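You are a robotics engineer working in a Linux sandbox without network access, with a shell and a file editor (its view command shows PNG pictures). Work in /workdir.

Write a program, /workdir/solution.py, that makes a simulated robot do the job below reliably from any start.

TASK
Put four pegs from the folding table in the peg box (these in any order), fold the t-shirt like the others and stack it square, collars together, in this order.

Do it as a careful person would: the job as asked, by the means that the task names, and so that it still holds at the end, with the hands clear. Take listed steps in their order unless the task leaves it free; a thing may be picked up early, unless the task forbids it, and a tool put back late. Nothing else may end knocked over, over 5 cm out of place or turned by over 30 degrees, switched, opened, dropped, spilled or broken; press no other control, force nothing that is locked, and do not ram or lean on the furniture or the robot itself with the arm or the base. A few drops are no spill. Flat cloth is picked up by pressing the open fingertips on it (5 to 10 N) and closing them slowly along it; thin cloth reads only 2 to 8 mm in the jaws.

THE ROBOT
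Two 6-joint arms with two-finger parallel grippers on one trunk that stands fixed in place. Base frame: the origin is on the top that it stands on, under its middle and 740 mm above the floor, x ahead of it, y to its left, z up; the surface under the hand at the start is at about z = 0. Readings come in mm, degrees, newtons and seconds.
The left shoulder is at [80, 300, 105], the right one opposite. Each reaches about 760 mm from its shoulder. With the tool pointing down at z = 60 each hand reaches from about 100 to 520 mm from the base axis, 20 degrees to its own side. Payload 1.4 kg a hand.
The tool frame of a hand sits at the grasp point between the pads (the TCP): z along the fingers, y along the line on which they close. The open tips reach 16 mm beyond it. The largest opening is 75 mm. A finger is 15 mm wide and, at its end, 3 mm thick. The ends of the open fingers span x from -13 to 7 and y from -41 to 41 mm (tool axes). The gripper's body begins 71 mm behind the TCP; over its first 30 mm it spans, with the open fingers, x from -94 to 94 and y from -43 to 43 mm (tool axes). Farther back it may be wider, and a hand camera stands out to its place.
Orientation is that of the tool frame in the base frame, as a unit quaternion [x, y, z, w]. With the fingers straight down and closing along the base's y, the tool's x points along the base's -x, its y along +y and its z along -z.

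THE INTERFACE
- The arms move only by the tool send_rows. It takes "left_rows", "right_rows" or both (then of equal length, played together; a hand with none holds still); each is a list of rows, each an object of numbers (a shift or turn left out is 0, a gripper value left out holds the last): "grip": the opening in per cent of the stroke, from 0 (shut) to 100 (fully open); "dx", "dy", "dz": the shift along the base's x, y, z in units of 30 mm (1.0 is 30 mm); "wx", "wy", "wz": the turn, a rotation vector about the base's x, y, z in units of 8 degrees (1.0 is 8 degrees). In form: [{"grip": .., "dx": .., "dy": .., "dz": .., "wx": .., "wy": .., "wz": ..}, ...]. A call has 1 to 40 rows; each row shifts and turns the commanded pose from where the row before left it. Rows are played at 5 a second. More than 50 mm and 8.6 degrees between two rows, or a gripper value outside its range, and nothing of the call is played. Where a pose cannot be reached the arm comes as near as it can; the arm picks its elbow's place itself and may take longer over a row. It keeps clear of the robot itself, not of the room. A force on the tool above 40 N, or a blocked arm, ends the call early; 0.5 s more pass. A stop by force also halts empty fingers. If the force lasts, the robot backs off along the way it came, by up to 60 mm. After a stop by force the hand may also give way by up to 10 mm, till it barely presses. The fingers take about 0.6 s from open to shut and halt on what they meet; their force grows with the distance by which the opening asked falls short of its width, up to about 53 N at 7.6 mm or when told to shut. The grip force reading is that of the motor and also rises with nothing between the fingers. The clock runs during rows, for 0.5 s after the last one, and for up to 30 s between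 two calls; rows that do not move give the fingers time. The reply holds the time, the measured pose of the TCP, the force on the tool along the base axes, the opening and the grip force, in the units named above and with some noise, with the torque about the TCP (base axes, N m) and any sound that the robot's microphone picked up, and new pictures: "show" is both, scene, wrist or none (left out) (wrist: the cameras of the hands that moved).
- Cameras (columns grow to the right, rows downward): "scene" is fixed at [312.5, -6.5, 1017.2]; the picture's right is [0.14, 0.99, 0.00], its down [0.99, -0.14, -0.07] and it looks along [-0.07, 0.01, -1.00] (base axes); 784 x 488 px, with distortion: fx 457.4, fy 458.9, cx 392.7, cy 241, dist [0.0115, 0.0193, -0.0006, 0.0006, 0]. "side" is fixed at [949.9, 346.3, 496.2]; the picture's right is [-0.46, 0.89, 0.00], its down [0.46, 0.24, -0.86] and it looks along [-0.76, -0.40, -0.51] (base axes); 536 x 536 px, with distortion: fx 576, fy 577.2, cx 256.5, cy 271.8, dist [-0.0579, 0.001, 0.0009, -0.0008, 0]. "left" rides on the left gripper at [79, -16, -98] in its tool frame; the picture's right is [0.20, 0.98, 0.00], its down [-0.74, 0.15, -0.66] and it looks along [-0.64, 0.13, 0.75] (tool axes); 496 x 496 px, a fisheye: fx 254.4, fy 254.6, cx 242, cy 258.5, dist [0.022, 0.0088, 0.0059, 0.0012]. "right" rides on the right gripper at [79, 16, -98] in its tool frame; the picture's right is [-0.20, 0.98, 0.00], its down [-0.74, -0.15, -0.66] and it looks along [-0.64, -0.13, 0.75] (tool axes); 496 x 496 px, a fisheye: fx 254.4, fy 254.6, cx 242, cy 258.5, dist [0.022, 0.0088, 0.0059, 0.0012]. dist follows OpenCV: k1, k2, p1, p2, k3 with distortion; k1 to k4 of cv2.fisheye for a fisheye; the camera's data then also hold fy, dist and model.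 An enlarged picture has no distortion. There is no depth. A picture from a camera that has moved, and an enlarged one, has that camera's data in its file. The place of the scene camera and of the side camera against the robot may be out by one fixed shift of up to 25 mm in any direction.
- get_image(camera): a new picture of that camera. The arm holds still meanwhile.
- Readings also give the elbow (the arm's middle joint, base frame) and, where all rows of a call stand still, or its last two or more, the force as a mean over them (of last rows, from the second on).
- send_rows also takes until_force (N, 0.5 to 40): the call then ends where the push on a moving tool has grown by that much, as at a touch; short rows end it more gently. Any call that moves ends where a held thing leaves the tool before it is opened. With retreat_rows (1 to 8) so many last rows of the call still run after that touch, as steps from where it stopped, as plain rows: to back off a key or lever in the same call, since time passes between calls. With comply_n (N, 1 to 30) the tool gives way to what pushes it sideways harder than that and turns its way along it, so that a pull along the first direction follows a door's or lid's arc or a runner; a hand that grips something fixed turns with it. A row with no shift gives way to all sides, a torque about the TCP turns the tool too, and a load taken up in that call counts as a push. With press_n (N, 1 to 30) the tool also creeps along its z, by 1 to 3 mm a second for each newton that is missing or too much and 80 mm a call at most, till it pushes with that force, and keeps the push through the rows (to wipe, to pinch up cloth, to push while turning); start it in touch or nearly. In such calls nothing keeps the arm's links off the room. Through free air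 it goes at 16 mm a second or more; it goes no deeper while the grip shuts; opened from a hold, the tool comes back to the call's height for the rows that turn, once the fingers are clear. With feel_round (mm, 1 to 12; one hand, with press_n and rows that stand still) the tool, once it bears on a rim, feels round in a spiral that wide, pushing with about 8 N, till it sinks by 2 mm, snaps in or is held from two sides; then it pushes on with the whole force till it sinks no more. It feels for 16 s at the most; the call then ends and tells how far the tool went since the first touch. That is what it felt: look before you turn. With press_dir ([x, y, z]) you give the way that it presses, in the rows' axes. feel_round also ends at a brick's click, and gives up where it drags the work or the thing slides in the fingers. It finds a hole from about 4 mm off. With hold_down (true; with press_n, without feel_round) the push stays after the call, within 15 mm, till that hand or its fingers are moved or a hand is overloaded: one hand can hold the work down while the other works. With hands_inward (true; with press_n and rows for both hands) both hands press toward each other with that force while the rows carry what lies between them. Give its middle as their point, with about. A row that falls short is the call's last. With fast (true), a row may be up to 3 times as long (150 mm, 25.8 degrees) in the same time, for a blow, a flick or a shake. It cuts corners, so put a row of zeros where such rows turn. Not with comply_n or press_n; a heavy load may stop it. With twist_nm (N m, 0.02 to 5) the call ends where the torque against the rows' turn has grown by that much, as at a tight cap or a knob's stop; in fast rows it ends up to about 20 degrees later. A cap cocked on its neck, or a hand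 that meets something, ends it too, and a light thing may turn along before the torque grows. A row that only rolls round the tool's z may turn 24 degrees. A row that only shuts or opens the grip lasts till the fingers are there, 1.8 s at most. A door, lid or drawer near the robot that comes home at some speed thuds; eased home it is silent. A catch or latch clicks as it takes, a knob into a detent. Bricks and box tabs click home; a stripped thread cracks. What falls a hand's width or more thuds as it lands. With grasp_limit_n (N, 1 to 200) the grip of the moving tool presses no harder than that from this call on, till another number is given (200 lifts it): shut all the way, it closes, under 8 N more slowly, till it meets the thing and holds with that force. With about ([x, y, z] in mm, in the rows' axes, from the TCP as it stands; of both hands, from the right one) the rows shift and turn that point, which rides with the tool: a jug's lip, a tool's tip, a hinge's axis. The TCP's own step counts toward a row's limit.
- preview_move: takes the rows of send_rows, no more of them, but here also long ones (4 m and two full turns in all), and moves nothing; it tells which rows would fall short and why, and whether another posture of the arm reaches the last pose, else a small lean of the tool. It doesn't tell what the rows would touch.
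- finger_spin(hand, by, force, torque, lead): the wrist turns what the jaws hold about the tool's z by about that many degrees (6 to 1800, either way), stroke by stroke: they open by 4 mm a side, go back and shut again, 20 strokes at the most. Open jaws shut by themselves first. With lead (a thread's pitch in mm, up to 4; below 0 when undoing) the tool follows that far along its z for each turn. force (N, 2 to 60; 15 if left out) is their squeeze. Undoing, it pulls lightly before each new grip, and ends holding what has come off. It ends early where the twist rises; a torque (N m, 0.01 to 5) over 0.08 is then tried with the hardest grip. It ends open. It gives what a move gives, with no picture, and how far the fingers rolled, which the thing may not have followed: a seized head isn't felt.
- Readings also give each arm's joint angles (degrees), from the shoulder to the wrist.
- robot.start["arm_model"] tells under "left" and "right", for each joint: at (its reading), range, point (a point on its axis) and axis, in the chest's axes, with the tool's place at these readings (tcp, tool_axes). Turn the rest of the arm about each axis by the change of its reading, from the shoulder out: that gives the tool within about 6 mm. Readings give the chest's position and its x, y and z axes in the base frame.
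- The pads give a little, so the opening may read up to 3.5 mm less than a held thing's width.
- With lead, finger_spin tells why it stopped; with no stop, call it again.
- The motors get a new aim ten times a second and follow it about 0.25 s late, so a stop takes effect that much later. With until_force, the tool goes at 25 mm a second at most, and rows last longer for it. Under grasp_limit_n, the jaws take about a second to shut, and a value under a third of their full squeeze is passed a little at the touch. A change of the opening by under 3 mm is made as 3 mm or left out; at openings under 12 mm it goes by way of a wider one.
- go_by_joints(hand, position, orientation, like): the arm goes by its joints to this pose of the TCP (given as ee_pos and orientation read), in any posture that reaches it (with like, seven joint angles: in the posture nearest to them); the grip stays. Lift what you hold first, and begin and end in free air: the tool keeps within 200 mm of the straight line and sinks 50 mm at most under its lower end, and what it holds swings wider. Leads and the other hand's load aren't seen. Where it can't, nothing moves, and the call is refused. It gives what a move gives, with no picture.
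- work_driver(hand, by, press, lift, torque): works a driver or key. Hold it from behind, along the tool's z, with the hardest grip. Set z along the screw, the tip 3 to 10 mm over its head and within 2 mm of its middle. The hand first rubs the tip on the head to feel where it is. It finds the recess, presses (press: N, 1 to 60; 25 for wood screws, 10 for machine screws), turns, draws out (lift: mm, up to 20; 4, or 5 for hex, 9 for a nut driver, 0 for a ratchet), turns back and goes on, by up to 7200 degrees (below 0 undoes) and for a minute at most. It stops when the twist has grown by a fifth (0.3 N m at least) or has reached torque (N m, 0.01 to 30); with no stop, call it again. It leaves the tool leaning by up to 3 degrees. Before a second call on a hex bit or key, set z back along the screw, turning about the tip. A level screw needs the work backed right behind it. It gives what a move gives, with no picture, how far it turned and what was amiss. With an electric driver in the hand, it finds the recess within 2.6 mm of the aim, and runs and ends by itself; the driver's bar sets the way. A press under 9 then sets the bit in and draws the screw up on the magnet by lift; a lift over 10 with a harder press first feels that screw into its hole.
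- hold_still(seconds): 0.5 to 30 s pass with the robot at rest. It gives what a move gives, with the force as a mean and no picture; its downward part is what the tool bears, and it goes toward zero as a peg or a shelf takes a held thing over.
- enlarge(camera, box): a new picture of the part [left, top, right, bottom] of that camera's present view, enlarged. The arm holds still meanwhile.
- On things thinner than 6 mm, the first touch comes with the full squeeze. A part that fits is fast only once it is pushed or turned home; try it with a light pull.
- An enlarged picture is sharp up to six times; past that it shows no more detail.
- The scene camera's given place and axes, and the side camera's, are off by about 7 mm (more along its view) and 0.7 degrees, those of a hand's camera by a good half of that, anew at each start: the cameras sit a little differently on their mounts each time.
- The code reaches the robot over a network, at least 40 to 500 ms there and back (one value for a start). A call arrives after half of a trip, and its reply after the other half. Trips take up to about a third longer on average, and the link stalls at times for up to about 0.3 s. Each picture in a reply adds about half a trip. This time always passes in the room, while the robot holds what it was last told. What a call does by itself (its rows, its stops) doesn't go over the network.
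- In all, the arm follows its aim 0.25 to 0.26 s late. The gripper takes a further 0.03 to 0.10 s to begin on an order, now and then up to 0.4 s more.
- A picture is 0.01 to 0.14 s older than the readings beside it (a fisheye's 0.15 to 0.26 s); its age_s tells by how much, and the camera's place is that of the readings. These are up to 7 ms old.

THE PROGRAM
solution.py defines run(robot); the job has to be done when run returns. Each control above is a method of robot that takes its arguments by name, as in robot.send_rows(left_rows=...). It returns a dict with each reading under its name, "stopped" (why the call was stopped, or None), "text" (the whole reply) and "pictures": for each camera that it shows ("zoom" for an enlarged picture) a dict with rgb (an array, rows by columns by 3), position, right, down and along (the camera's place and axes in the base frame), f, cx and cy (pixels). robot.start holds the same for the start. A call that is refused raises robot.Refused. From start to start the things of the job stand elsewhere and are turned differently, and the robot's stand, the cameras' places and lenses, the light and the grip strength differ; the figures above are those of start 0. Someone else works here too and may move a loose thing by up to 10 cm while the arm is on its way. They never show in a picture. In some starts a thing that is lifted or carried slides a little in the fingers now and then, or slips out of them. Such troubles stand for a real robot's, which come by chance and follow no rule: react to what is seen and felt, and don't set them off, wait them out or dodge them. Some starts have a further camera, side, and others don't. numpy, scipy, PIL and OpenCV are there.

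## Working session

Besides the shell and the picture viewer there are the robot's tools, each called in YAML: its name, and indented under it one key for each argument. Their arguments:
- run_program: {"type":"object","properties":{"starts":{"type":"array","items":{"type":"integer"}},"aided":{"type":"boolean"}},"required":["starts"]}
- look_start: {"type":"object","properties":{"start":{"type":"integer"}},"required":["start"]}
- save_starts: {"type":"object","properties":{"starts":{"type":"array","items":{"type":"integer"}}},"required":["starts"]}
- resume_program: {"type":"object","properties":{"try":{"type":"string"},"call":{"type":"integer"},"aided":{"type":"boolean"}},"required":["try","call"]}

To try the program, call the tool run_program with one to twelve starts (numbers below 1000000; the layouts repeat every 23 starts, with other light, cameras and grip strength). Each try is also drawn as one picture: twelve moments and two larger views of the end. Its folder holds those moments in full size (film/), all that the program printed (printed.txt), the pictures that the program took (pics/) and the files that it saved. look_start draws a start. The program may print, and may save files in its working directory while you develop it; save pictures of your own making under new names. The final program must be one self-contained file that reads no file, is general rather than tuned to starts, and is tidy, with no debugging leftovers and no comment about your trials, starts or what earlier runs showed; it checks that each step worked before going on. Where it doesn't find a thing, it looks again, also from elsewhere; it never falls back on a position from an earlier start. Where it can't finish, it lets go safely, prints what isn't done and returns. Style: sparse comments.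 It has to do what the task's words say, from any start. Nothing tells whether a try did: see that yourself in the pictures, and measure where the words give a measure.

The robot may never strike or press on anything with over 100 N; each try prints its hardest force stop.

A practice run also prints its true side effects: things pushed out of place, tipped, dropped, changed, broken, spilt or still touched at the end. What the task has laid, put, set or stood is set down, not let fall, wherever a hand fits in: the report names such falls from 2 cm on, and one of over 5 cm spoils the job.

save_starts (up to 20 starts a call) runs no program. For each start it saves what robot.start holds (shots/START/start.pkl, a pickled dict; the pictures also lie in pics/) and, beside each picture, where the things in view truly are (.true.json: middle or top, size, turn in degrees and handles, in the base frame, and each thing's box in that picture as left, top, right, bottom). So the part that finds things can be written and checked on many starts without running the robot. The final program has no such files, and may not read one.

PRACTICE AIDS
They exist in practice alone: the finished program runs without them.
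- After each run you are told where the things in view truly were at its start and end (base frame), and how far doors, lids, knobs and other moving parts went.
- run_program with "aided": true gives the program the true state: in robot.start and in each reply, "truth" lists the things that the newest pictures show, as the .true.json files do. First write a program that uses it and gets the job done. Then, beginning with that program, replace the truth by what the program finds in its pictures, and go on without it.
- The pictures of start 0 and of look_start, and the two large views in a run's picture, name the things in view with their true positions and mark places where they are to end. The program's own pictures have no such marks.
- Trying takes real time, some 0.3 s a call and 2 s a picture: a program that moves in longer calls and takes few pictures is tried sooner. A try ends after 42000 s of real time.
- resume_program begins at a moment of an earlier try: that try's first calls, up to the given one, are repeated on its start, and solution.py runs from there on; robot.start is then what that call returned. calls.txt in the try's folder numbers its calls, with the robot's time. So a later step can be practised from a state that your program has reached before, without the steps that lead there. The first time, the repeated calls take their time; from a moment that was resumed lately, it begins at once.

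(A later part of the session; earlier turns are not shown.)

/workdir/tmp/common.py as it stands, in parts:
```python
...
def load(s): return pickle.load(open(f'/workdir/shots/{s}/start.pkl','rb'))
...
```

```bash
cd /workdir && cat src/f_shirt.py src/g_cloth.py src/h_fold.py
```

```text
HALF_SHIRT = np.array([(0, 155), (255, 162), (250, 190), (320, 250), (365, 162), (400, 55), (388, 30), (384, 0)], float)
SHIRT = np.vstack([HALF_SHIRT, HALF_SHIRT[-2::-1] * (1, -1)])
SHIRT_LENGTH = 400.0


class Frame:
    """Coordinates along a heading (s) and to the left of it (u)."""

    def __init__(self, origin, head):
        self.origin, self.head = np.array(origin, float), head
        self.axes = np.array([way(head), way(head + 90)])

    def __call__(self, *su):
        return self.origin + np.squeeze(su) @ self.axes

    def of(self, points):
        return (points - self.origin) @ self.axes.T


def blue_in(view, table, z=4.0):
    rgb, seen = view.plan(z)
    r, g, b = cv2.split(rgb)
    return grown(grown(seen & table & (b > 1.2 * r) & (b > 1.05 * g), -2), 2), seen


def shirt_mask(view, table, z=4.0):
    return ndimage.binary_fill_holes(largest(blue_in(view, table, z)[0]))


def outline(mask, tolerance=0.0):
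    contour = max(cv2.findContours(mask.astype(np.uint8), cv2.RETR_EXTERNAL, cv2.CHAIN_APPROX_NONE)[0], key=len)
    return place_of((cv2.approxPolyDP(contour, tolerance / CELL, True) if tolerance else contour)[:, 0, ::-1])


def depth_in(mask):
    """Distance from the mask's edge, negative outside."""
    inner, outer = (cv2.distanceTransform(m.astype(np.uint8), cv2.DIST_L2, 5) for m in (mask, ~mask))
    return CELL * np.where(mask, inner - 0.5, 0.5 - outer)


def along(corners, step=10.0):
    return np.vstack([np.linspace(a, b, max(2, int(dist(a, b) / step))) for a, b in zip(corners, corners[1:])])


def inward(mask, point):
    points = GRID[mask]
    return unit(points[np.linalg.norm(points - point, axis=1) < 45].mean(0) - point)


def loose_end(mask):
    """The point of a heap that sticks out most."""
    rim = outline(mask)
    thin = sample(cv2.GaussianBlur(mask.astype(np.float32), (0, 0), 14), rim)
    return rim[np.argmax(np.linalg.norm(rim - GRID[mask].mean(0), axis=1) - 300 * thin)]


def find_hem(mask):
    """Frame in the middle of the hem, heading for the collar, and the hem's corners; None if no hem shows."""
    depth, found = depth_in(mask), []
    for left, right in itertools.permutations(outline(mask, 6), 2):
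        half = dist(left, right) / 2
        if 120 < half < 170:
            hem = Frame((left + right) / 2, heading(left - right) - 90)
            misfit = sample(depth, hem(along([(110, half), (0, half), (0, -half), (110, -half)])))
            if sample(depth, hem([(70, 0)] * 2))[0] > 40:
                found.append((np.sqrt(np.mean(misfit ** 2)) + 0.12 * abs(half - 153), hem, left, right))
    best = min(found, key=lambda option: option[0], default=None)
    note('hem', best and (best[0], best[1].origin, best[1].head, dist(*best[2:])))  # dev
    return best[1:] if best and best[0] < 10 else None


def register(mask, frame, half_width=(-200, 200)):
    """The frame moved so that the shirt's pattern, as far as it lies within half_width, fits the outline."""
    pattern = along(np.vstack([SHIRT[-1:], SHIRT]))
    pattern = pattern[(pattern[:, 1] > half_width[0]) & (pattern[:, 1] < half_width[1])]
    pattern = pattern[(pattern[:, 0] < 220) | (np.abs(pattern[:, 1]) < 110)]
    depth = depth_in(mask)
    fit = optimize.least_squares(lambda x: sample(depth, Frame(frame.origin + x[:2] - 100, frame.head + (x[2] - 100) / 3)(pattern)),
                                 np.full(3, 100.0), diff_step=0.01, loss='soft_l1', f_scale=3).x - 100
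    return Frame(frame.origin + fit[:2], frame.head + fit[2] / 3)


def flaws(mask, hem):
    """How far the outline falls short of the spread shirt's body, and how far it sticks out at hem and collar."""
    body = along(np.array([(345, 140), (365, 140), (400, 55), (384, 0), (400, -55), (365, -140), (345, -140)], float))
    sides = along(np.array([(225, 160), (3, 152), (3, -152), (225, -160)], float))
    s = hem.of(outline(mask))[:, 0]
    return -sample(depth_in(mask), hem(np.vstack([body, sides]))).min(), max(-s.min(), s.max() - SHIRT_LENGTH)


JAW = 35.0
TURNS = (0, 20, -20, 40, -40, 65, -65, 90)


class Spoilt(Exception):
    """A move with the cloth went wrong; the shirt has to be looked at anew."""


class Cloth:
    """Seeing, pinching and laying the shirt."""

    def __init__(self, bench):
        self.bench, self.rig = bench, bench.rig
        self.frame = self.choose_frame()
        self.misses = 0

    def choose_frame(self):
        """Where the spread shirt lies clear of pile, table edge and trunk, and within reach of both hands."""
        bench, arms = self.bench, self.rig.arms
        free = bench.table & ~filled(rectangle(*bench.pile)) & (GRID[..., 0] > 105)
        room = depth_in(free)
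        seen = View(self.rig.robot.start['pictures']['scene']).moved(self.rig.scene_error).plan()[1].astype(np.float32)
        shirt, swept = along(SHIRT, 30), along(np.array([(70, 240), (400, 200), (440, 0), (400, -200), (70, -240)], float), 30)

        def cost(frame):
            excess = [2 * (20 - sample(room, frame(shirt)).min()), -sample(room, frame(swept)).min()]
            for hand, arm in arms.items():
                side = SIDE[hand]
                across = frame(15, -140 * side)
                pole = abs(arm.base @ way(heading(across - arm.base) + 90))
                excess += [1.5 * (182 - arm.span(frame(15, 140 * side))), 0.4 * (arm.span(across) - 490), 2 * (130 - pole),
                           0.4 * (arm.span(frame(320, -50 * side)) - 570), 0.7 * (arm.span(frame(450, 140 * side)) - 610)]
            return np.sum(np.maximum(excess, 0) ** 2) + 3 * abs(frame.head) + 600 * (1 - sample(seen, frame(shirt)).mean())

        frames = [Frame((x, y), head) for x in range(140, 261, 12) for y in range(-160, 81, 12) for head in range(-40, 41, 5)]
        best = min(frames, key=cost)
        note('frame', best.origin, best.head, cost(best))  # dev
        return best

    def see(self):
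        """The shirt's mask on the table, pieced together from as many pictures as it takes."""
        view = self.bench.look(self.frame([(-50, -300), (-50, 300), (470, 300), (470, -300)]))
        cloth, known = np.zeros((2, *GRID.shape[:2]), bool)
        spots = [np.array(spot, float) for spot in SEARCH_SPOTS]
        for attempt in range(10):
            if view is not None:
                blue, seen = blue_in(view, self.bench.table)
                seen = grown(seen, -4)
                cloth |= blue & seen & ~known
                known |= seen
            mask = ndimage.binary_fill_holes(largest(cloth))
            cut = grown(mask, 6) & ~known & self.bench.table
            if mask.sum() > 3000 and (cut.sum() < 15 or attempt > 4):
                note('mask', np.packbits(mask))  # dev
                return mask
            if attempt == 0:
                view = self.rig.scene_view()
            else:
                view = self.rig.peek(GRID[largest(cut)].mean(0) if mask.sum() > 500 and cut.any() else spots.pop(0), 130)
        raise Failed('the t-shirt was not found')

    def pinches(self, hand, p, closing, strictness=0.3):
        """(cost, waypoint) of the ways to pinch at p, closing as nearly as may be along a heading."""
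        options = [(0.6 * cost + strictness * abs(turn), w) for turn in TURNS
                   for cost, w in self.bench.grips(hand, p, closing + turn, JAW, 0, (0, 6, -6, 12, -12))[:4]]
        return sorted(options, key=lambda option: option[0])

    def tip_pinches(self, hand, mask, tip):
        into = inward(mask, tip)
        return self.pinches(hand, tip + (18 + 4 * self.misses) * into, heading(into))

    def choose(self, options, onward=lambda grips: {h: [] for h in grips}):
        """The cheapest of the hands' pinches that can be made together and carried on; None if there is none."""
        sets = sorted(itertools.product(*(o[:14] for o in options.values())), key=lambda both: sum(o[0] for o in both))
        refused = {hand: [] for hand in options}
        previews = 0
        for both in sets:
            grips = {hand: w for hand, (_, w) in zip(options, both)}
            if any(w is other for h, w in grips.items() for other in refused[h]):
                continue
            paths = {h: [raised(w, 80), w] + onward(grips)[h] for h, w in grips.items()}
            if self.rig.can_follow(paths):
                return grips
            for hand in grips:
                if not self.rig.can_follow({hand: paths[hand][:2]}):
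                    refused[hand].append(grips[hand])
            previews += 1
            if previews > 20:
                break
        return None

    def pinch(self, grips, creep=None):
        """Presses the open fingertips on the cloth and closes them slowly, shifting by creep meanwhile."""
        rig = self.rig
        note('pinch', grips)  # dev
        rig.park([hand for hand in HANDS if hand not in grips])
        rig.travel({h: raised(w, 85) for h, w in grips.items()}, opening=JAW)
        rig.move({h: [raised(w, w[2] + 24), raised(w, w[2] - 9 - 2 * self.misses)] for h, w in grips.items()}, speed=[150, 58])
        lacking = {h: np.clip(8 - (rig.pos(h)[2] - rig.aim[h][2]), 0, 8) for h in grips}
        note('lacking', lacking)  # dev
        rig.play({h: [rig.here(h, rig.aim[h][2] - lacking[h] + wiggle, share * creep[h] if creep else (0, 0))
                      for share, wiggle in ((0, -1.2), (0.3, 0), (0.55, -1.2), (0.8, 0), (1, -1.2))] for h in grips},
                 {1: 27, 2: 19, 3: 12, 4: 0})
        if not self.holding(grips):
            self.misses = min(self.misses + 1, 3)
            self.let_go(grips)
            raise Spoilt('a pinch came up empty')
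        self.misses = 0

    def holding(self, hands):
        return all(self.rig.width(hand) > 1.0 for hand in hands)

    def let_go(self, hands, shifts=None):
        rig = self.rig
        rig.move({h: [rig.here(h, None, shifts[h] if shifts else (0, 0)), rig.here(h, rig.aim[h][2] + 20, shifts[h] if shifts else (0, 0)),
                      rig.here(h, 140)] for h in hands}, speed=[20, 60, 300], opening=[26, None, None])

    def carry(self, paths, speed=230.0, **options):
        """Moves the held cloth; after a slip or a stop it is laid down."""
        if self.rig.move(paths, speed, **options) and self.holding(paths):
            return
        note('carry failed', self.rig.last['text'][:200])  # dev
        held = [hand for hand in paths if self.holding([hand])]
        for hand in paths:
            if hand not in held[:1]:
                if hand in held:
                    self.rig.move({h: self.rig.here(h, 40) for h in held}, speed=150)
                self.let_go([hand])
                self.rig.park([hand])
        if held and self.rig.aim[held[0]][2] > 60:
            self.rig.move({held[0]: self.over(held[0], self.frame(200, 0), 30)}, speed=150)
        if held:
            self.let_go(held[:1])
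        raise Spoilt('the cloth slipped or the arm was stopped')

    def over(self, hand, p, z, yaw=None):
        az = self.rig.arms[hand].radial(p)
        return waypoint(p, z, az if yaw is None else az + np.clip(yaw - az, -95, 95))

    def lay_line(self, mask, tip):
        """Lifts the shirt by a tip and lays it out long, with that tip on the right."""
        options = {hand: self.tip_pinches(hand, mask, tip) for hand in HANDS}
        hands = sorted((h for h in HANDS if options[h]), key=lambda h: options[h][0][0])
        grips = next(filter(None, (self.choose({hand: options[hand]}) for hand in hands)), None)
        if grips is None:
            raise Spoilt('the tip is out of reach')
        self.pinch(grips)
        hand, = grips
        start, end = self.frame([(30, 190), (320, -235)] if hand == 'right' else [(320, 220), (70, -210)])
        self.carry({hand: [self.rig.here(hand, 130), self.over(hand, (grips[hand][:2] * 3 + start) / 4, 400), self.over(hand, start, 560)]}, 320)
        self.carry({hand: [self.over(hand, start, 520), self.over(hand, end + 0.06 * (start - end), 50), self.over(hand, end, 24)]}, [230, 230, 110])
        self.let_go([hand])
        return [end]

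    def lay_pair(self, mask, tips, drop):
        """Hangs the shirt taut from two tips and lays it toward the trunk; drop is the length that hangs down."""
        rig, frame = self.rig, self.frame
        tips = dict(zip(HANDS, sorted(tips, key=lambda tip: -frame.of(tip)[1])))
        grips = self.choose({hand: self.tip_pinches(hand, mask, tip) for hand, tip in tips.items()})
        if grips is None:
            raise Spoilt('the tips are out of reach')
        span = grips['left'][:2] - grips['right'][:2]
        gap, turn = float(np.linalg.norm(span)) - 10, wrap(frame.head + 90 - heading(span))

        def both(s, z):
            return {h: self.over(h, frame(s, SIDE[h] * gap / 2), z, grips[h][3] + turn) for h in HANDS}

        def path(*stations):
            return {h: [both(*station)[h] for station in stations] for h in HANDS}

        self.pinch(grips)
        self.carry({h: [rig.here(h, 120), both(270, drop + 60)[h]] for h in HANDS}, 300)
        slack = gap - dist(rig.pos('left'), rig.pos('right'))
        widest, step = (300, 12) if drop > 380 else (480, 24)
        while gap + step < widest:
            gap += step
            self.carry(both(270, drop + 60))
            lag = gap - dist(rig.pos('left'), rig.pos('right')) - slack
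            note('stretch', gap, lag, slack)  # dev
            if lag > 7:
                gap -= lag
                break
        near = next(s for s in range(15, 200, 5) if all(rig.arms[h].span(w) > 182 for h, w in both(s, 0).items()))
        far = next(s for s in range(int(near + drop + 90), 200, -5)
                   if all(rig.arms[h].fitted(w) is not None for h, w in both(s, drop + 25).items()))
        note('lay', gap, near, far)  # dev
        self.carry(path((far, drop + 25), (near + 45, 50), (near, 22)), [260, 230, 110])
        self.let_go(HANDS)
        return [w[:2] for w in both(near, 0).values()]

    def next_tips(self, mask, held):
        """The point that hung lowest, and the former hold farther from it."""
        rim = outline(mask)
        if len(held) == 1:
            new = rim[np.argmax(np.linalg.norm(rim - held[0], axis=1))]
        else:
            new = rim[np.argmax(self.frame.of(rim)[:, 0])]
        old = max(held, key=lambda p: dist(p, new))
        offsets = np.linalg.norm(rim - old, axis=1)
        close = rim[offsets < offsets.min() + 35]
        return new, close[np.argmax(np.linalg.norm(close - new, axis=1))]

    def front_up(self, hem):
        return False

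    def spread(self):
        """Opens the shirt out on its front, with the collar away from the trunk. Returns its mask and hem frame."""
        held, pairs = [], 0
        for attempt in range(16):
            mask = self.see()
            hem = find_hem(mask)
            try:
                if hem:
                    fit = register(mask, hem[0])
                    short, excess = flaws(mask, fit)
                    note('open', short, excess, fit.origin, fit.head)  # dev
                    placed = dist(fit.origin, self.frame.origin) < 45 and abs(wrap(fit.head - self.frame.head)) < 12
                    if placed and short < 30 + attempt and excess < 25 + attempt:
                        return mask, fit
                    held, pairs = self.lay_pair(mask, hem[1:], SHIRT_LENGTH), 0
                elif held and pairs < 4:
                    held, pairs = self.lay_pair(mask, self.next_tips(mask, held), 335), pairs + 1
                else:
                    held, pairs = self.lay_line(mask, loose_end(mask)), 0
            except Spoilt as trouble:
                note('spoilt', trouble)  # dev
                if not self.misses:
                    held = []
        raise Failed('the t-shirt could not be spread out')


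def closing_way(w, toward):
    """The level direction in which the jaws close, on the side of a given direction."""
    line = unit(attitude(w)[:2, 1])
    return line * math.copysign(1, line @ toward)


class Folder(Cloth):
    """Folds the spread shirt like those on the pile and stacks it."""

    def turn_over(self, options, line, insides, thickness):
        """Carries a flap across a fold line, given as a frame that heads the way the flap goes."""
        def creep(grips):
            return {h: (JAW / 2 - 2) * closing_way(w, insides[h]) for h, w in grips.items()}

        def arcs(grips):
            paths = {}
            for hand, w in grips.items():
                s, u = line.of(w[:2] + creep(grips)[hand])
                paths[hand] = [waypoint(line(s * math.cos(a) - thickness * a / math.pi, u),
                                        w[2] + (14 - 0.62 * s) * math.sin(a) + (thickness + 4) * a / math.pi, w[3], w[4:])
                               for a in np.radians((30, 65, 100, 135, 160, 180))]
                end = self.rig.arms[hand].within(paths[hand][-1])
                paths[hand][-1] = raised(end, thickness + 4 + tip_drop(end, 26))
            return paths

        grips = self.choose(options, arcs)
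        if grips is None:
            raise Spoilt('the flap is out of reach')
        paths = arcs(grips)
        self.pinch(grips, creep(grips))
        self.carry(paths, [130, 190, 190, 190, 150, 90], rest=1)
        note('turned', {h: self.rig.pos(h) - p[-1][:3] for h, p in paths.items()})  # dev
        self.let_go(paths, {h: 9 * closing_way(w, line.axes[0]) for h, w in grips.items()})

    def fold_side(self, mask, hem, hand, half_width):
        side, rim = SIDE[hand], outline(mask)
        s, u = hem.of(rim).T * [[1], [side]]
        sleeve = rim[np.argmax(np.where(s > 230, u - 0.15 * np.abs(s - 320), -999))]
        into = inward(mask, sleeve)
        corner = hem.of(rim[np.argmax(u - s)])
        across, inset = hem.head - 90 * side, 17 + 4 * self.misses
        options = {hand: self.pinches(hand, sleeve + (inset + 2) * into, across, 0.6),
                   OTHER[hand]: self.pinches(OTHER[hand], hem(corner + (18, -inset * side)), across, 0.6)}
        insides = {hand: into, OTHER[hand]: way(hem.head - 60 * side)}
        self.turn_over(options, Frame(hem(0, side * half_width), across), insides, 6)

    def end_pinches(self, mask, strip, end):
        """Pinches for both corners of the far (end 1) or near (end -1) end of a strip; the hands lean apart."""
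        s, u = strip.of(outline(mask)).T * [[end], [1]]
        middle, options = np.mean(np.percentile(u[s > s.max() - 130], (3, 97))), {}
        for hand in HANDS:
            offset, options[hand] = middle + 64 * SIDE[hand], []
            p = strip(end * (s[np.abs(u - offset) < 8].max() - 16 - 4 * self.misses), offset)
            for turn, lean, tilt in itertools.product(range(0, 61, 10), range(18, 39, 5), (0, 5, 10)):
                yaw = strip.head - (90 - turn) * SIDE[hand]
                w = waypoint(p, 0, yaw, lean * way(yaw) + tilt * way(yaw + 90 * SIDE[hand]))
                w[2] = tip_drop(w, JAW)
                if self.rig.arms[hand].margin(w) > 4:
                    options[hand].append((0.5 * turn + 0.6 * abs(lean - 27) + 2.5 * tilt, w))
            options[hand].sort(key=lambda option: option[0])
        return options

    def fold_end(self, mask, strip, end, line):
        across = Frame(strip(line, 0), strip.head + 90 * (1 + end))
        self.turn_over(self.end_pinches(mask, strip, end), across, dict.fromkeys(HANDS, across.axes[0]), 12)

    def fold_sides(self):
        _, _, length, width = self.bench.pile
        mask, hem = self.spread()
        self.fold_side(mask, hem, 'left', width / 2 + 4)
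        mask = self.see()
        hem = register(mask, hem, (-200, 60))
        s, u = hem.of(outline(mask)).T
        edge = np.median(u[(s > 40) & (s < 340) & (u > 0)])
        note('left folded', hem.origin, hem.head, edge, u.max())  # dev
        self.fold_side(mask, hem, 'right', width / 2 + 4 - np.clip(edge - width / 2, -12, 12) / 2)
        mask = self.see()
        centre, yaw, long, wide = measure_packet(mask)
        note('strip', centre, yaw, long, wide)  # dev
        yaw = hem.head + wrap(yaw - hem.head, 180)
        return mask, Frame(centre - long / 2 * way(yaw), yaw), long
```

View /workdir/start0/pics/000_scene.png

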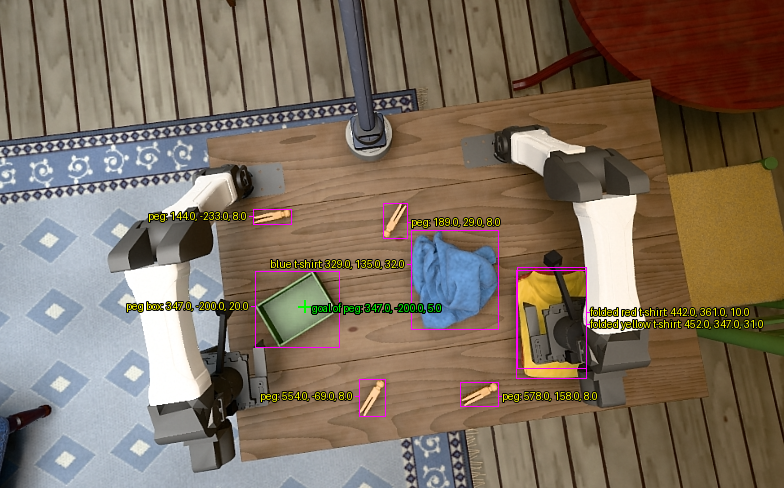

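```bash
cd /workdir && cat tmp/common.py tmp/lib.py | head -80; ls runs
```

```text
import pickle,cv2,numpy as np,json
def load(s): return pickle.load(open(f'/workdir/shots/{s}/start.pkl','rb'))
def truth(s,c='scene'): return json.load(open(f'/workdir/shots/{s}/pics/000_{c}.true.json'))['things']
def project(cam,P):
    P=np.asarray(P,float); d=P-np.asarray(cam['position'])
    x=d@np.asarray(cam['right']); y=d@np.asarray(cam['down']); z=d@np.asarray(cam['along'])
    k=cam.get('dist'); fy=cam.get('fy',cam['f'])
    if cam.get('model')=='fisheye':
        r=np.hypot(x,y)+1e-9; t=np.arctan2(r,z); t2=t*t
        s=t*(1+t2*(k[0]+t2*(k[1]+t2*(k[2]+t2*k[3]))))/r; a=x*s; b=y*s
    else:
        z=np.maximum(z,1e-3); a=x/z; b=y/z
        if k is not None:
            r2=np.minimum(a*a+b*b,2); g=1+r2*(k[0]+r2*(k[1]+r2*k[4]))
            a,b=a*g+2*k[2]*a*b+k[3]*(r2+2*a*a), b*g+k[2]*(r2+2*b*b)+2*k[3]*a*b
    return np.stack([cam['f']*a+cam['cx'],fy*b+cam['cy']],-1)
def top(cam,z=0,x0=-100,x1=1000,y0=-700,y1=700,res=2.):
    xs=np.arange(x1,x0,-res); ys=np.arange(y1,y0,-res)
    X,Y=np.meshgrid(xs,ys,indexing='ij'); uv=project(cam,np.stack([X,Y,np.full_like(X,z)],-1)).astype(np.float32)
    return cv2.remap(cam['rgb'],uv[...,0],uv[...,1],cv2.INTER_LINEAR)
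def runlog(run,s): return pickle.load(open(f'/workdir/runs/{run}_start{s}/log.pkl','rb'))
def sheet(ims,cols,path='/workdir/tmp/a.png',h=None):
    h=h or ims[0].shape[0]; ims=[cv2.resize(i,(int(round(i.shape[1]*h/i.shape[0])),h),interpolation=cv2.INTER_AREA) for i in ims]
    rows=[np.hstack(ims[i:i+cols]) for i in range(0,len(ims),cols)]; w=max(r.shape[1] for r in rows)
    cv2.imwrite(path,np.vstack([np.pad(r,((0,0),(0,w-r.shape[1]),(0,0))) for r in rows])[:,:,::-1])
def label(im,t):
    im=np.ascontiguousarray(im).copy(); cv2.putText(im,str(t),(4,18),0,0.6,(255,255,0),2); return im
import sys,glob; sys.path.insert(0,'/workdir/tmp')
from common import *
import time
for f in sorted(glob.glob('/workdir/src/[a-h]_*.py')): exec(compile(open(f).read(),f,'exec'))
def show(a,x0=-80,x1=900,y0=-660,y1=660):
    a=np.asarray(a)
    if a.dtype==bool: a=a*255.
    if a.ndim==2: a=np.dstack([a]*3)
    i0,j0=cell_of((x0,y0)).astype(int); i1,j1=cell_of((x1,y1)).astype(int)
    return np.ascontiguousarray(np.clip(a[i0:i1,j0:j1],0,255).astype(np.uint8)[::-1,::-1])
def draw(im,pts,col=(255,0,0),closed=True):
    cv2.polylines(im,[np.round(cell_of(pts)[:,::-1]*16).astype(np.int32)],closed,col,1,cv2.LINE_8,4)
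def dot(im,p,col=(255,0,0),r=3): cv2.circle(im,tuple(np.round(cell_of(p)[::-1]).astype(int).tolist()),r,col,-1)
def tmask(lim): return ((GRID>lim[0])&(GRID<lim[1])).all(-1)
003_start0
004_start0
004_start11
004_start13
004_start2
004_start20
004_start4
004_start6
004_start9
005_start0
005_start11
005_start13
005_start14
005_start16
005_start2
005_start21
005_start3
005_start5
005_start6
005_start7
005_start9
006_start0
006_start1
006_start2
006_start3
006_start4
006_start5
006_start6
006_start7
007_start0
007_start1
007_start10
007_start13
007_start16
007_start19
007_start21
007_start22
007_start3
007_start4
007_start5
007_start8
008_start1
008_start10
008_start13
008_start15
008_start19
008_start2
008_start21
008_start22
008_start4
008_start5
008_start7
008_start8
```

```bash
cd /workdir && cat > tmp/pv.py <<'E'
import pickle,glob,collections,re
R=collections.defaultdict(list)
for d in sorted(glob.glob('runs/008_start*')):
    try: s,L=pickle.load(open(d+'/log.pkl','rb'))
    except Exception as e: print(d,'bad'); continue
    for e in L:
        if e[0]=='previews':
            for p,head,z,lean,g,text in e[1]:
                R[(p,head,z,lean)].append('far' if g is None else ('no' if 'fall short' in text else 'ok'))
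                if g is not None and 'fall short' in text and len(R[(p,head,z,lean)])==1 and z==70 and lean==20 and head in(0,-45): print(p,head,text[:230].replace('\n',' '))
ps=sorted({k[0] for k in R})
for p in ps:
    print(p,end=': ')
    for head in (20,0,-20,-45,-70,-90):
        print(f'{head}:',end='')
        for z in (20,70,280):
            for lean in (20,30):
                r=R.get((p,head,z,lean),[])
                print('?' if not r else 'F' if r[0]=='far' else 'o' if all(x=='ok' for x in r) else 'x' if all(x!='ok' for x in r) else '~',end='')
            print(' ',end='')
    print()
E
python3 tmp/pv.py
```

```text
(190, -20) 0 left hand would fall short: row 4, 5 (row 4: the arm would meet the other arm; short by 23.0 mm and 6.0 degrees; another posture of the arm reaches the last pose)
(150, -20) 0 left hand would fall short: row 4, 5 (row 4: the arm would meet the other arm; short by 34.0 mm and 8.0 degrees; another posture of the arm reaches the last pose)
runs/008_start5 bad
(150, -20): 20:oo oo oo 0:xo xo oo -20:~~ ~o oo -45:oo oo oo -70:o~ oo oo -90:xx xx oo 
(190, -20): 20:oo oo oo 0:xo xo oo -20:~o ~o oo -45:oo oo oo -70:oo oo oo -90:xx xx oo 
(300, 200): 20:oo oo oo 0:oo oo oo -20:oo oo oo -45:FF FF oo -70:FF FF FF -90:FF FF FF 
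(350, -20): 20:oo oo oo 0:oo ~o oo -20:oo oo oo -45:oo oo oo -70:~o oo oo -90:FF FF FF 
(450, 150): 20:oo oo oo 0:oo oo oo -20:oo oo oo -45:oo ~o oo -70:FF FF FF -90:FF FF FF 
(500, -200): 20:oo oo oo 0:oo oo oo -20:oo oo oo -45:oo oo oo -70:oo oo oo -90:FF FF FF 
(500, 250): 20:oo oo oo 0:oo oo oo -20:oo oo oo -45:FF FF FF -70:FF FF FF -90:FF FF FF 
(520, 50): 20:oo oo oo 0:oo oo oo -20:oo oo oo -45:oo oo oo -70:FF FF FF -90:FF FF FF 
(550, -100): 20:oo oo oo 0:oo oo oo -20:oo oo oo -45:oo oo oo -70:oo ~o ~o -90:FF FF FF 
(560, -20): 20:oo oo oo 0:oo oo oo -20:oo oo oo -45:oo oo oo -70:F~ FF FF -90:FF FF FF 
```

```bash
cd /workdir && for s in 2 13 15 21 8 19 4; do echo == $s; grep -E '^(TRUTH|lag|pile )' runs/008_start$s/log.txt | cut -c1-210; done; grep -A14 'TRUTH before' runs/008_start8/log.txt | cut -c1-160
```

```text
== 2
pile [49.4, 465.7] None
pile [22.4, 409.4] None
pile [105.9, 368.3] None
pile [477.7, 460.6] [[494.0, 452.1], 177.7, 218.27, 180.84]
TRUTH before [['yel', [491.0, 451.0, 31.0], 87.0], ['red', [482.0, 463.0, 10.0], 84.0]]
TRUTH ['press', [40.0, -1.6]] [['yel', [518.0, 454.0, 31.0], 87.0], ['red', [508.0, 465.0, 10.0], 85.0]]
pile [49.3, 466.0] None
pile [300.0, -200.0] None
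pile [651.3, 67.2] None
pile [660.9, 170.7] None
pile [300.0, 200.0] None
pile [653.6, 262.3] None
pile [614.5, 381.4] [[602.3, 420.2], 116.27, 487.17, 355.51]
pile [500.0, 0.0] None
pile [658.9, 214.9] None
pile [635.8, 358.4] None
pile [200.0, 0.0] None
pile [583.5, 413.3] [[520.0, 454.2], 178.56, 216.38, 178.64]
pile [521.0, 453.7] None
pile [500.0, -350.0] None
pile [500.0, 350.0] None
pile [561.7, 420.5] [[585.6, 488.3], 48.77, 383.01, 297.43]
pile [566.5, 483.3] None
pile [250.0, -450.0] None
pile [680.0, -100.0] None
TRUTH again []
lag [-0.2, 5.5, 2.6]
TRUTH ['pushed', [492.6, 417.1], 177.7] [['yel', [519.0, 419.0, 31.0], 98.0], ['red', [505.0, 421.0, 10.0], 97.0]]
lag [12.0, 0.6, 8.0]
TRUTH ['pushed', [432.4, 414.3], 187.7] [['yel', [436.0, 438.0, 31.0], 90.0], ['red', [447.0, 438.0, 10.0], 91.0]]
== 13
pile [370.3, 260.5] [[372.3, 257.0], 177.53, 222.64, 182.87]
TRUTH before []
TRUTH ['press', [40.0, -1.7]] [['yel', [386.0, 256.0, 31.0], 86.0], ['red', [376.0, 269.0, 10.0], 83.0]]
pile [390.1, 256.9] [[391.8, 256.9], 177.74, 221.73, 182.36]
TRUTH again [['yel', [386.0, 256.0, 31.0], 86.0], ['red', [376.0, 269.0, 10.0], 83.0]]
lag [-1.1, 2.6, -1.3]
TRUTH ['pushed', [390.4, 222.0], 177.74] [['yel', [383.0, 219.0, 31.0], 92.0], ['red', [372.0, 226.0, 10.0], 89.0]]
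lag [1.2, -0.9, -3.9]
TRUTH ['pushed', [330.2, 219.1], 187.74] [['yel', [332.0, 220.0, 31.0], 98.0], ['red', [324.0, 218.0, 10.0], 96.0]]
== 15
pile [430.3, 444.4] [[432.7, 441.4], 196.62, 219.76, 181.95]
TRUTH before [['yel', [430.0, 443.0, 31.0], 105.0], ['red', [416.0, 442.0, 10.0], 103.0]]
TRUTH ['press', [38.3, 11.4]] [['yel', [437.0, 446.0, 31.0], 105.0], ['red', [423.0, 444.0, 10.0], 103.0]]
pile [52.5, -335.4] None
pile [88.7, -336.2] None
pile [76.2, -336.2] None
pile [300.0, -200.0] None
pile [649.5, 73.3] None
pile [659.2, 191.5] None
pile [300.0, 200.0] None
pile [650.6, 268.8] None
pile [466.0, 391.8] [[437.7, 447.2], 197.14, 220.37, 184.69]
pile [500.0, 0.0] None
pile [200.0, 0.0] None
pile [500.0, -350.0] None
pile [500.0, 350.0] None
pile [439.9, 444.0] [[438.8, 445.8], 196.91, 219.61, 184.21]
TRUTH again [['yel', [437.0, 446.0, 31.0], 105.0], ['red', [423.0, 444.0, 10.0], 103.0]]
lag [-4.8, 2.9, -4.6]
TRUTH ['pushed', [449.0, 412.4], 196.91] [['yel', [450.0, 414.0, 31.0], 111.0], ['red', [436.0, 415.0, 10.0], 108.0]]
lag [4.7, 2.5, 1.3]
TRUTH ['pushed', [393.1, 389.9], 206.91] [['yel', [386.0, 397.0, 31.0], 116.0], ['red', [388.0, 404.0, 10.0], 115.0]]
== 21
pile [471.5, 274.9] [[471.8, 276.1], 202.17, 216.3, 180.4]
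TRUTH before []
TRUTH ['press', [37.0, 15.1]] [['yel', [491.0, 281.0, 31.0], 110.0], ['red', [477.0, 283.0, 10.0], 108.0]]
pile [493.6, 282.2] [[493.9, 283.8], 201.8, 217.89, 180.64]
TRUTH again [['yel', [491.0, 281.0, 31.0], 110.0], ['red', [477.0, 283.0, 10.0], 108.0]]
lag [-5.2, 2.7, 6.8]
TRUTH ['pushed', [506.9, 251.3], 201.8] [['yel', [508.0, 244.0, 31.0], 115.0], ['red', [492.0, 254.0, 10.0], 114.0]]
lag [4.4, 1.2, 5.7]
TRUTH ['pushed', [453.2, 224.1], 211.8] [['yel', [453.0, 219.0, 31.0], 123.0], ['red', [452.0, 230.0, 10.0], 122.0]]
== 8
pile [344.5, 429.3] None
pile [379.3, 476.8] None
pile [315.8, 447.0] None
pile [707.6, -84.1] [[709.7, -78.6], 61.47, 220.67, 180.69]
TRUTH before []
TRUTH ['press', [-42.6, -14.5]] [['yel', [679.0, -86.0, 31.0], -32.0], ['red', [705.0, -77.0, 10.0], -34.0]]
pile [187.0, 445.8] None
pile [247.2, 490.1] None
pile [238.9, 453.3] [[183.7, 418.0], 7.68, 568.51, 310.41]
pile [300.0, -200.0] [[683.0, -94.5], 67.98, 227.3, 188.14]
pile [683.8, -92.4] [[671.1, -89.8], 59.4, 213.35, 177.61]
TRUTH again [['yel', [679.0, -86.0, 31.0], -32.0], ['red', [705.0, -77.0, 10.0], -34.0]]
lag {'left': [5.6, 18.2, 1.5], 'right': [-4.0, -6.0, -7.4]}
lag {'left': [-2.3, 2.9, -5.4], 'right': [6.7, 0.3, -3.3]}
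TRUTH ['pulled', [593.7, -44.0], 74.4] [['yel', [681.0, -83.0, 31.0], -36.0], ['red', [705.0, -78.0, 10.0], -34.0]]
TRUTH ['back', [666.8, -87.2], 59.4] [['yel', [690.0, -90.0, 31.0], -41.0], ['red', [706.0, -79.0, 10.0], -34.0]]
== 19
pile [717.2, -136.8] [[717.6, -133.1], 102.99, 215.87, 180.54]
TRUTH before []
TRUTH ['press', [-43.6, -11.1]] [['yel', [685.0, -139.0, 31.0], 13.0], ['red', [701.0, -122.0, 10.0], 10.0]]
pile [640.9, -147.4] [[679.4, -139.3], 104.17, 217.06, 174.86]
TRUTH again [['yel', [685.0, -139.0, 31.0], 13.0], ['red', [701.0, -122.0, 10.0], 10.0]]
lag {'left': [2.8, 11.3, -1.4], 'right': [4.8, -11.5, 8.0]}
lag {'left': [4.1, -2.0, -1.2], 'right': [-0.0, 7.0, 0.5]}
TRUTH ['pulled', [592.1, -161.3], 119.17] [['yel', [689.0, -134.0, 31.0], 6.0], ['red', [702.0, -122.0, 10.0], 9.0]]
TRUTH ['back', [674.5, -140.5], 104.17] [['yel', [700.0, -127.0, 31.0], 19.0], ['red', [704.0, -121.0, 10.0], 11.0]]
== 4
pile [679.7, -126.8] [[681.0, -125.8], 72.06, 219.13, 179.39]
TRUTH before []
TRUTH ['press', [-43.3, -12.2]] [['yel', [649.0, -129.0, 31.0], -21.0], ['red', [656.0, -123.0, 10.0], -23.0]]
pile [648.1, -134.2] [[648.8, -132.6], 71.11, 219.47, 178.41]
TRUTH again [['yel', [649.0, -129.0, 31.0], -21.0], ['red', [656.0, -123.0, 10.0], -23.0]]
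lag {'left': [2.4, 8.0, 2.4], 'right': [-6.9, 2.6, 3.6]}
lag {'left': [0.4, -0.7, -2.1], 'right': [-4.6, 5.2, -3.6]}
TRUTH ['pulled', [563.7, -103.5], 86.11] [['red', [663.0, -135.0, 10.0], -26.0], ['yel', [668.0, -140.0, 31.0], -31.0]]
TRUTH ['back', [644.1, -131.0], 71.11] [['yel', [677.0, -139.0, 31.0], -30.0], ['red', [671.0, -134.0, 10.0], -25.0]]
TRUTH before []
  #207 t=177.8 +5s send_rows 14 r[659, -97, 114] w0.0 F[6, 2, 2]
  #208 t=179.8 +5s send_rows 7 r[659, -95, 51] w0.0 F[4, 1, 3]
  #209 t=181.4 +14s send_rows 5 r[622, -108, 52] w0.0 F[3, 1, 1]
  #210 t=182.3 +7s send_rows 2 r[614, -108, 120] w0.0 F[8, 2, 0]
  #211 t=None +1s get_image scene 
  # shirt [[498, -139, 21], [502, -118, 1], [427, -108, 1], [588, -91, 7]] [487.0, -60.0, 1.0] 0.19
TRUTH ['press', [-42.6, -14.5]] [['yel', [679.0, -86.0, 31.0], -32.0], ['red', [705.0, -77.0, 10.0], -34.0]]
  #212 t=185.8 +8s send_rows 14 r[113, -601, 200] w0.0 F[1, -4, 2]
  #213 t=None +1s get_image scene 
  # shirt [[498, -139, 21], [502, -118, 1], [427, -108, 1], [588, -91, 7]] [487.0, -60.0, 1.0] 0.19
  #214 t=188.4 +3s send_rows 7 l[205, 462, 305] w0.0 F[-1, 2, 4]
  #215 t=None +1s get_image left 
  # shirt [[498, -139, 21], [502, -118, 1], [427, -108, 1], [588, -91, 7]] [487.0, -60.0, 1.0] 0.19
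pile [187.0, 445.8] None
```

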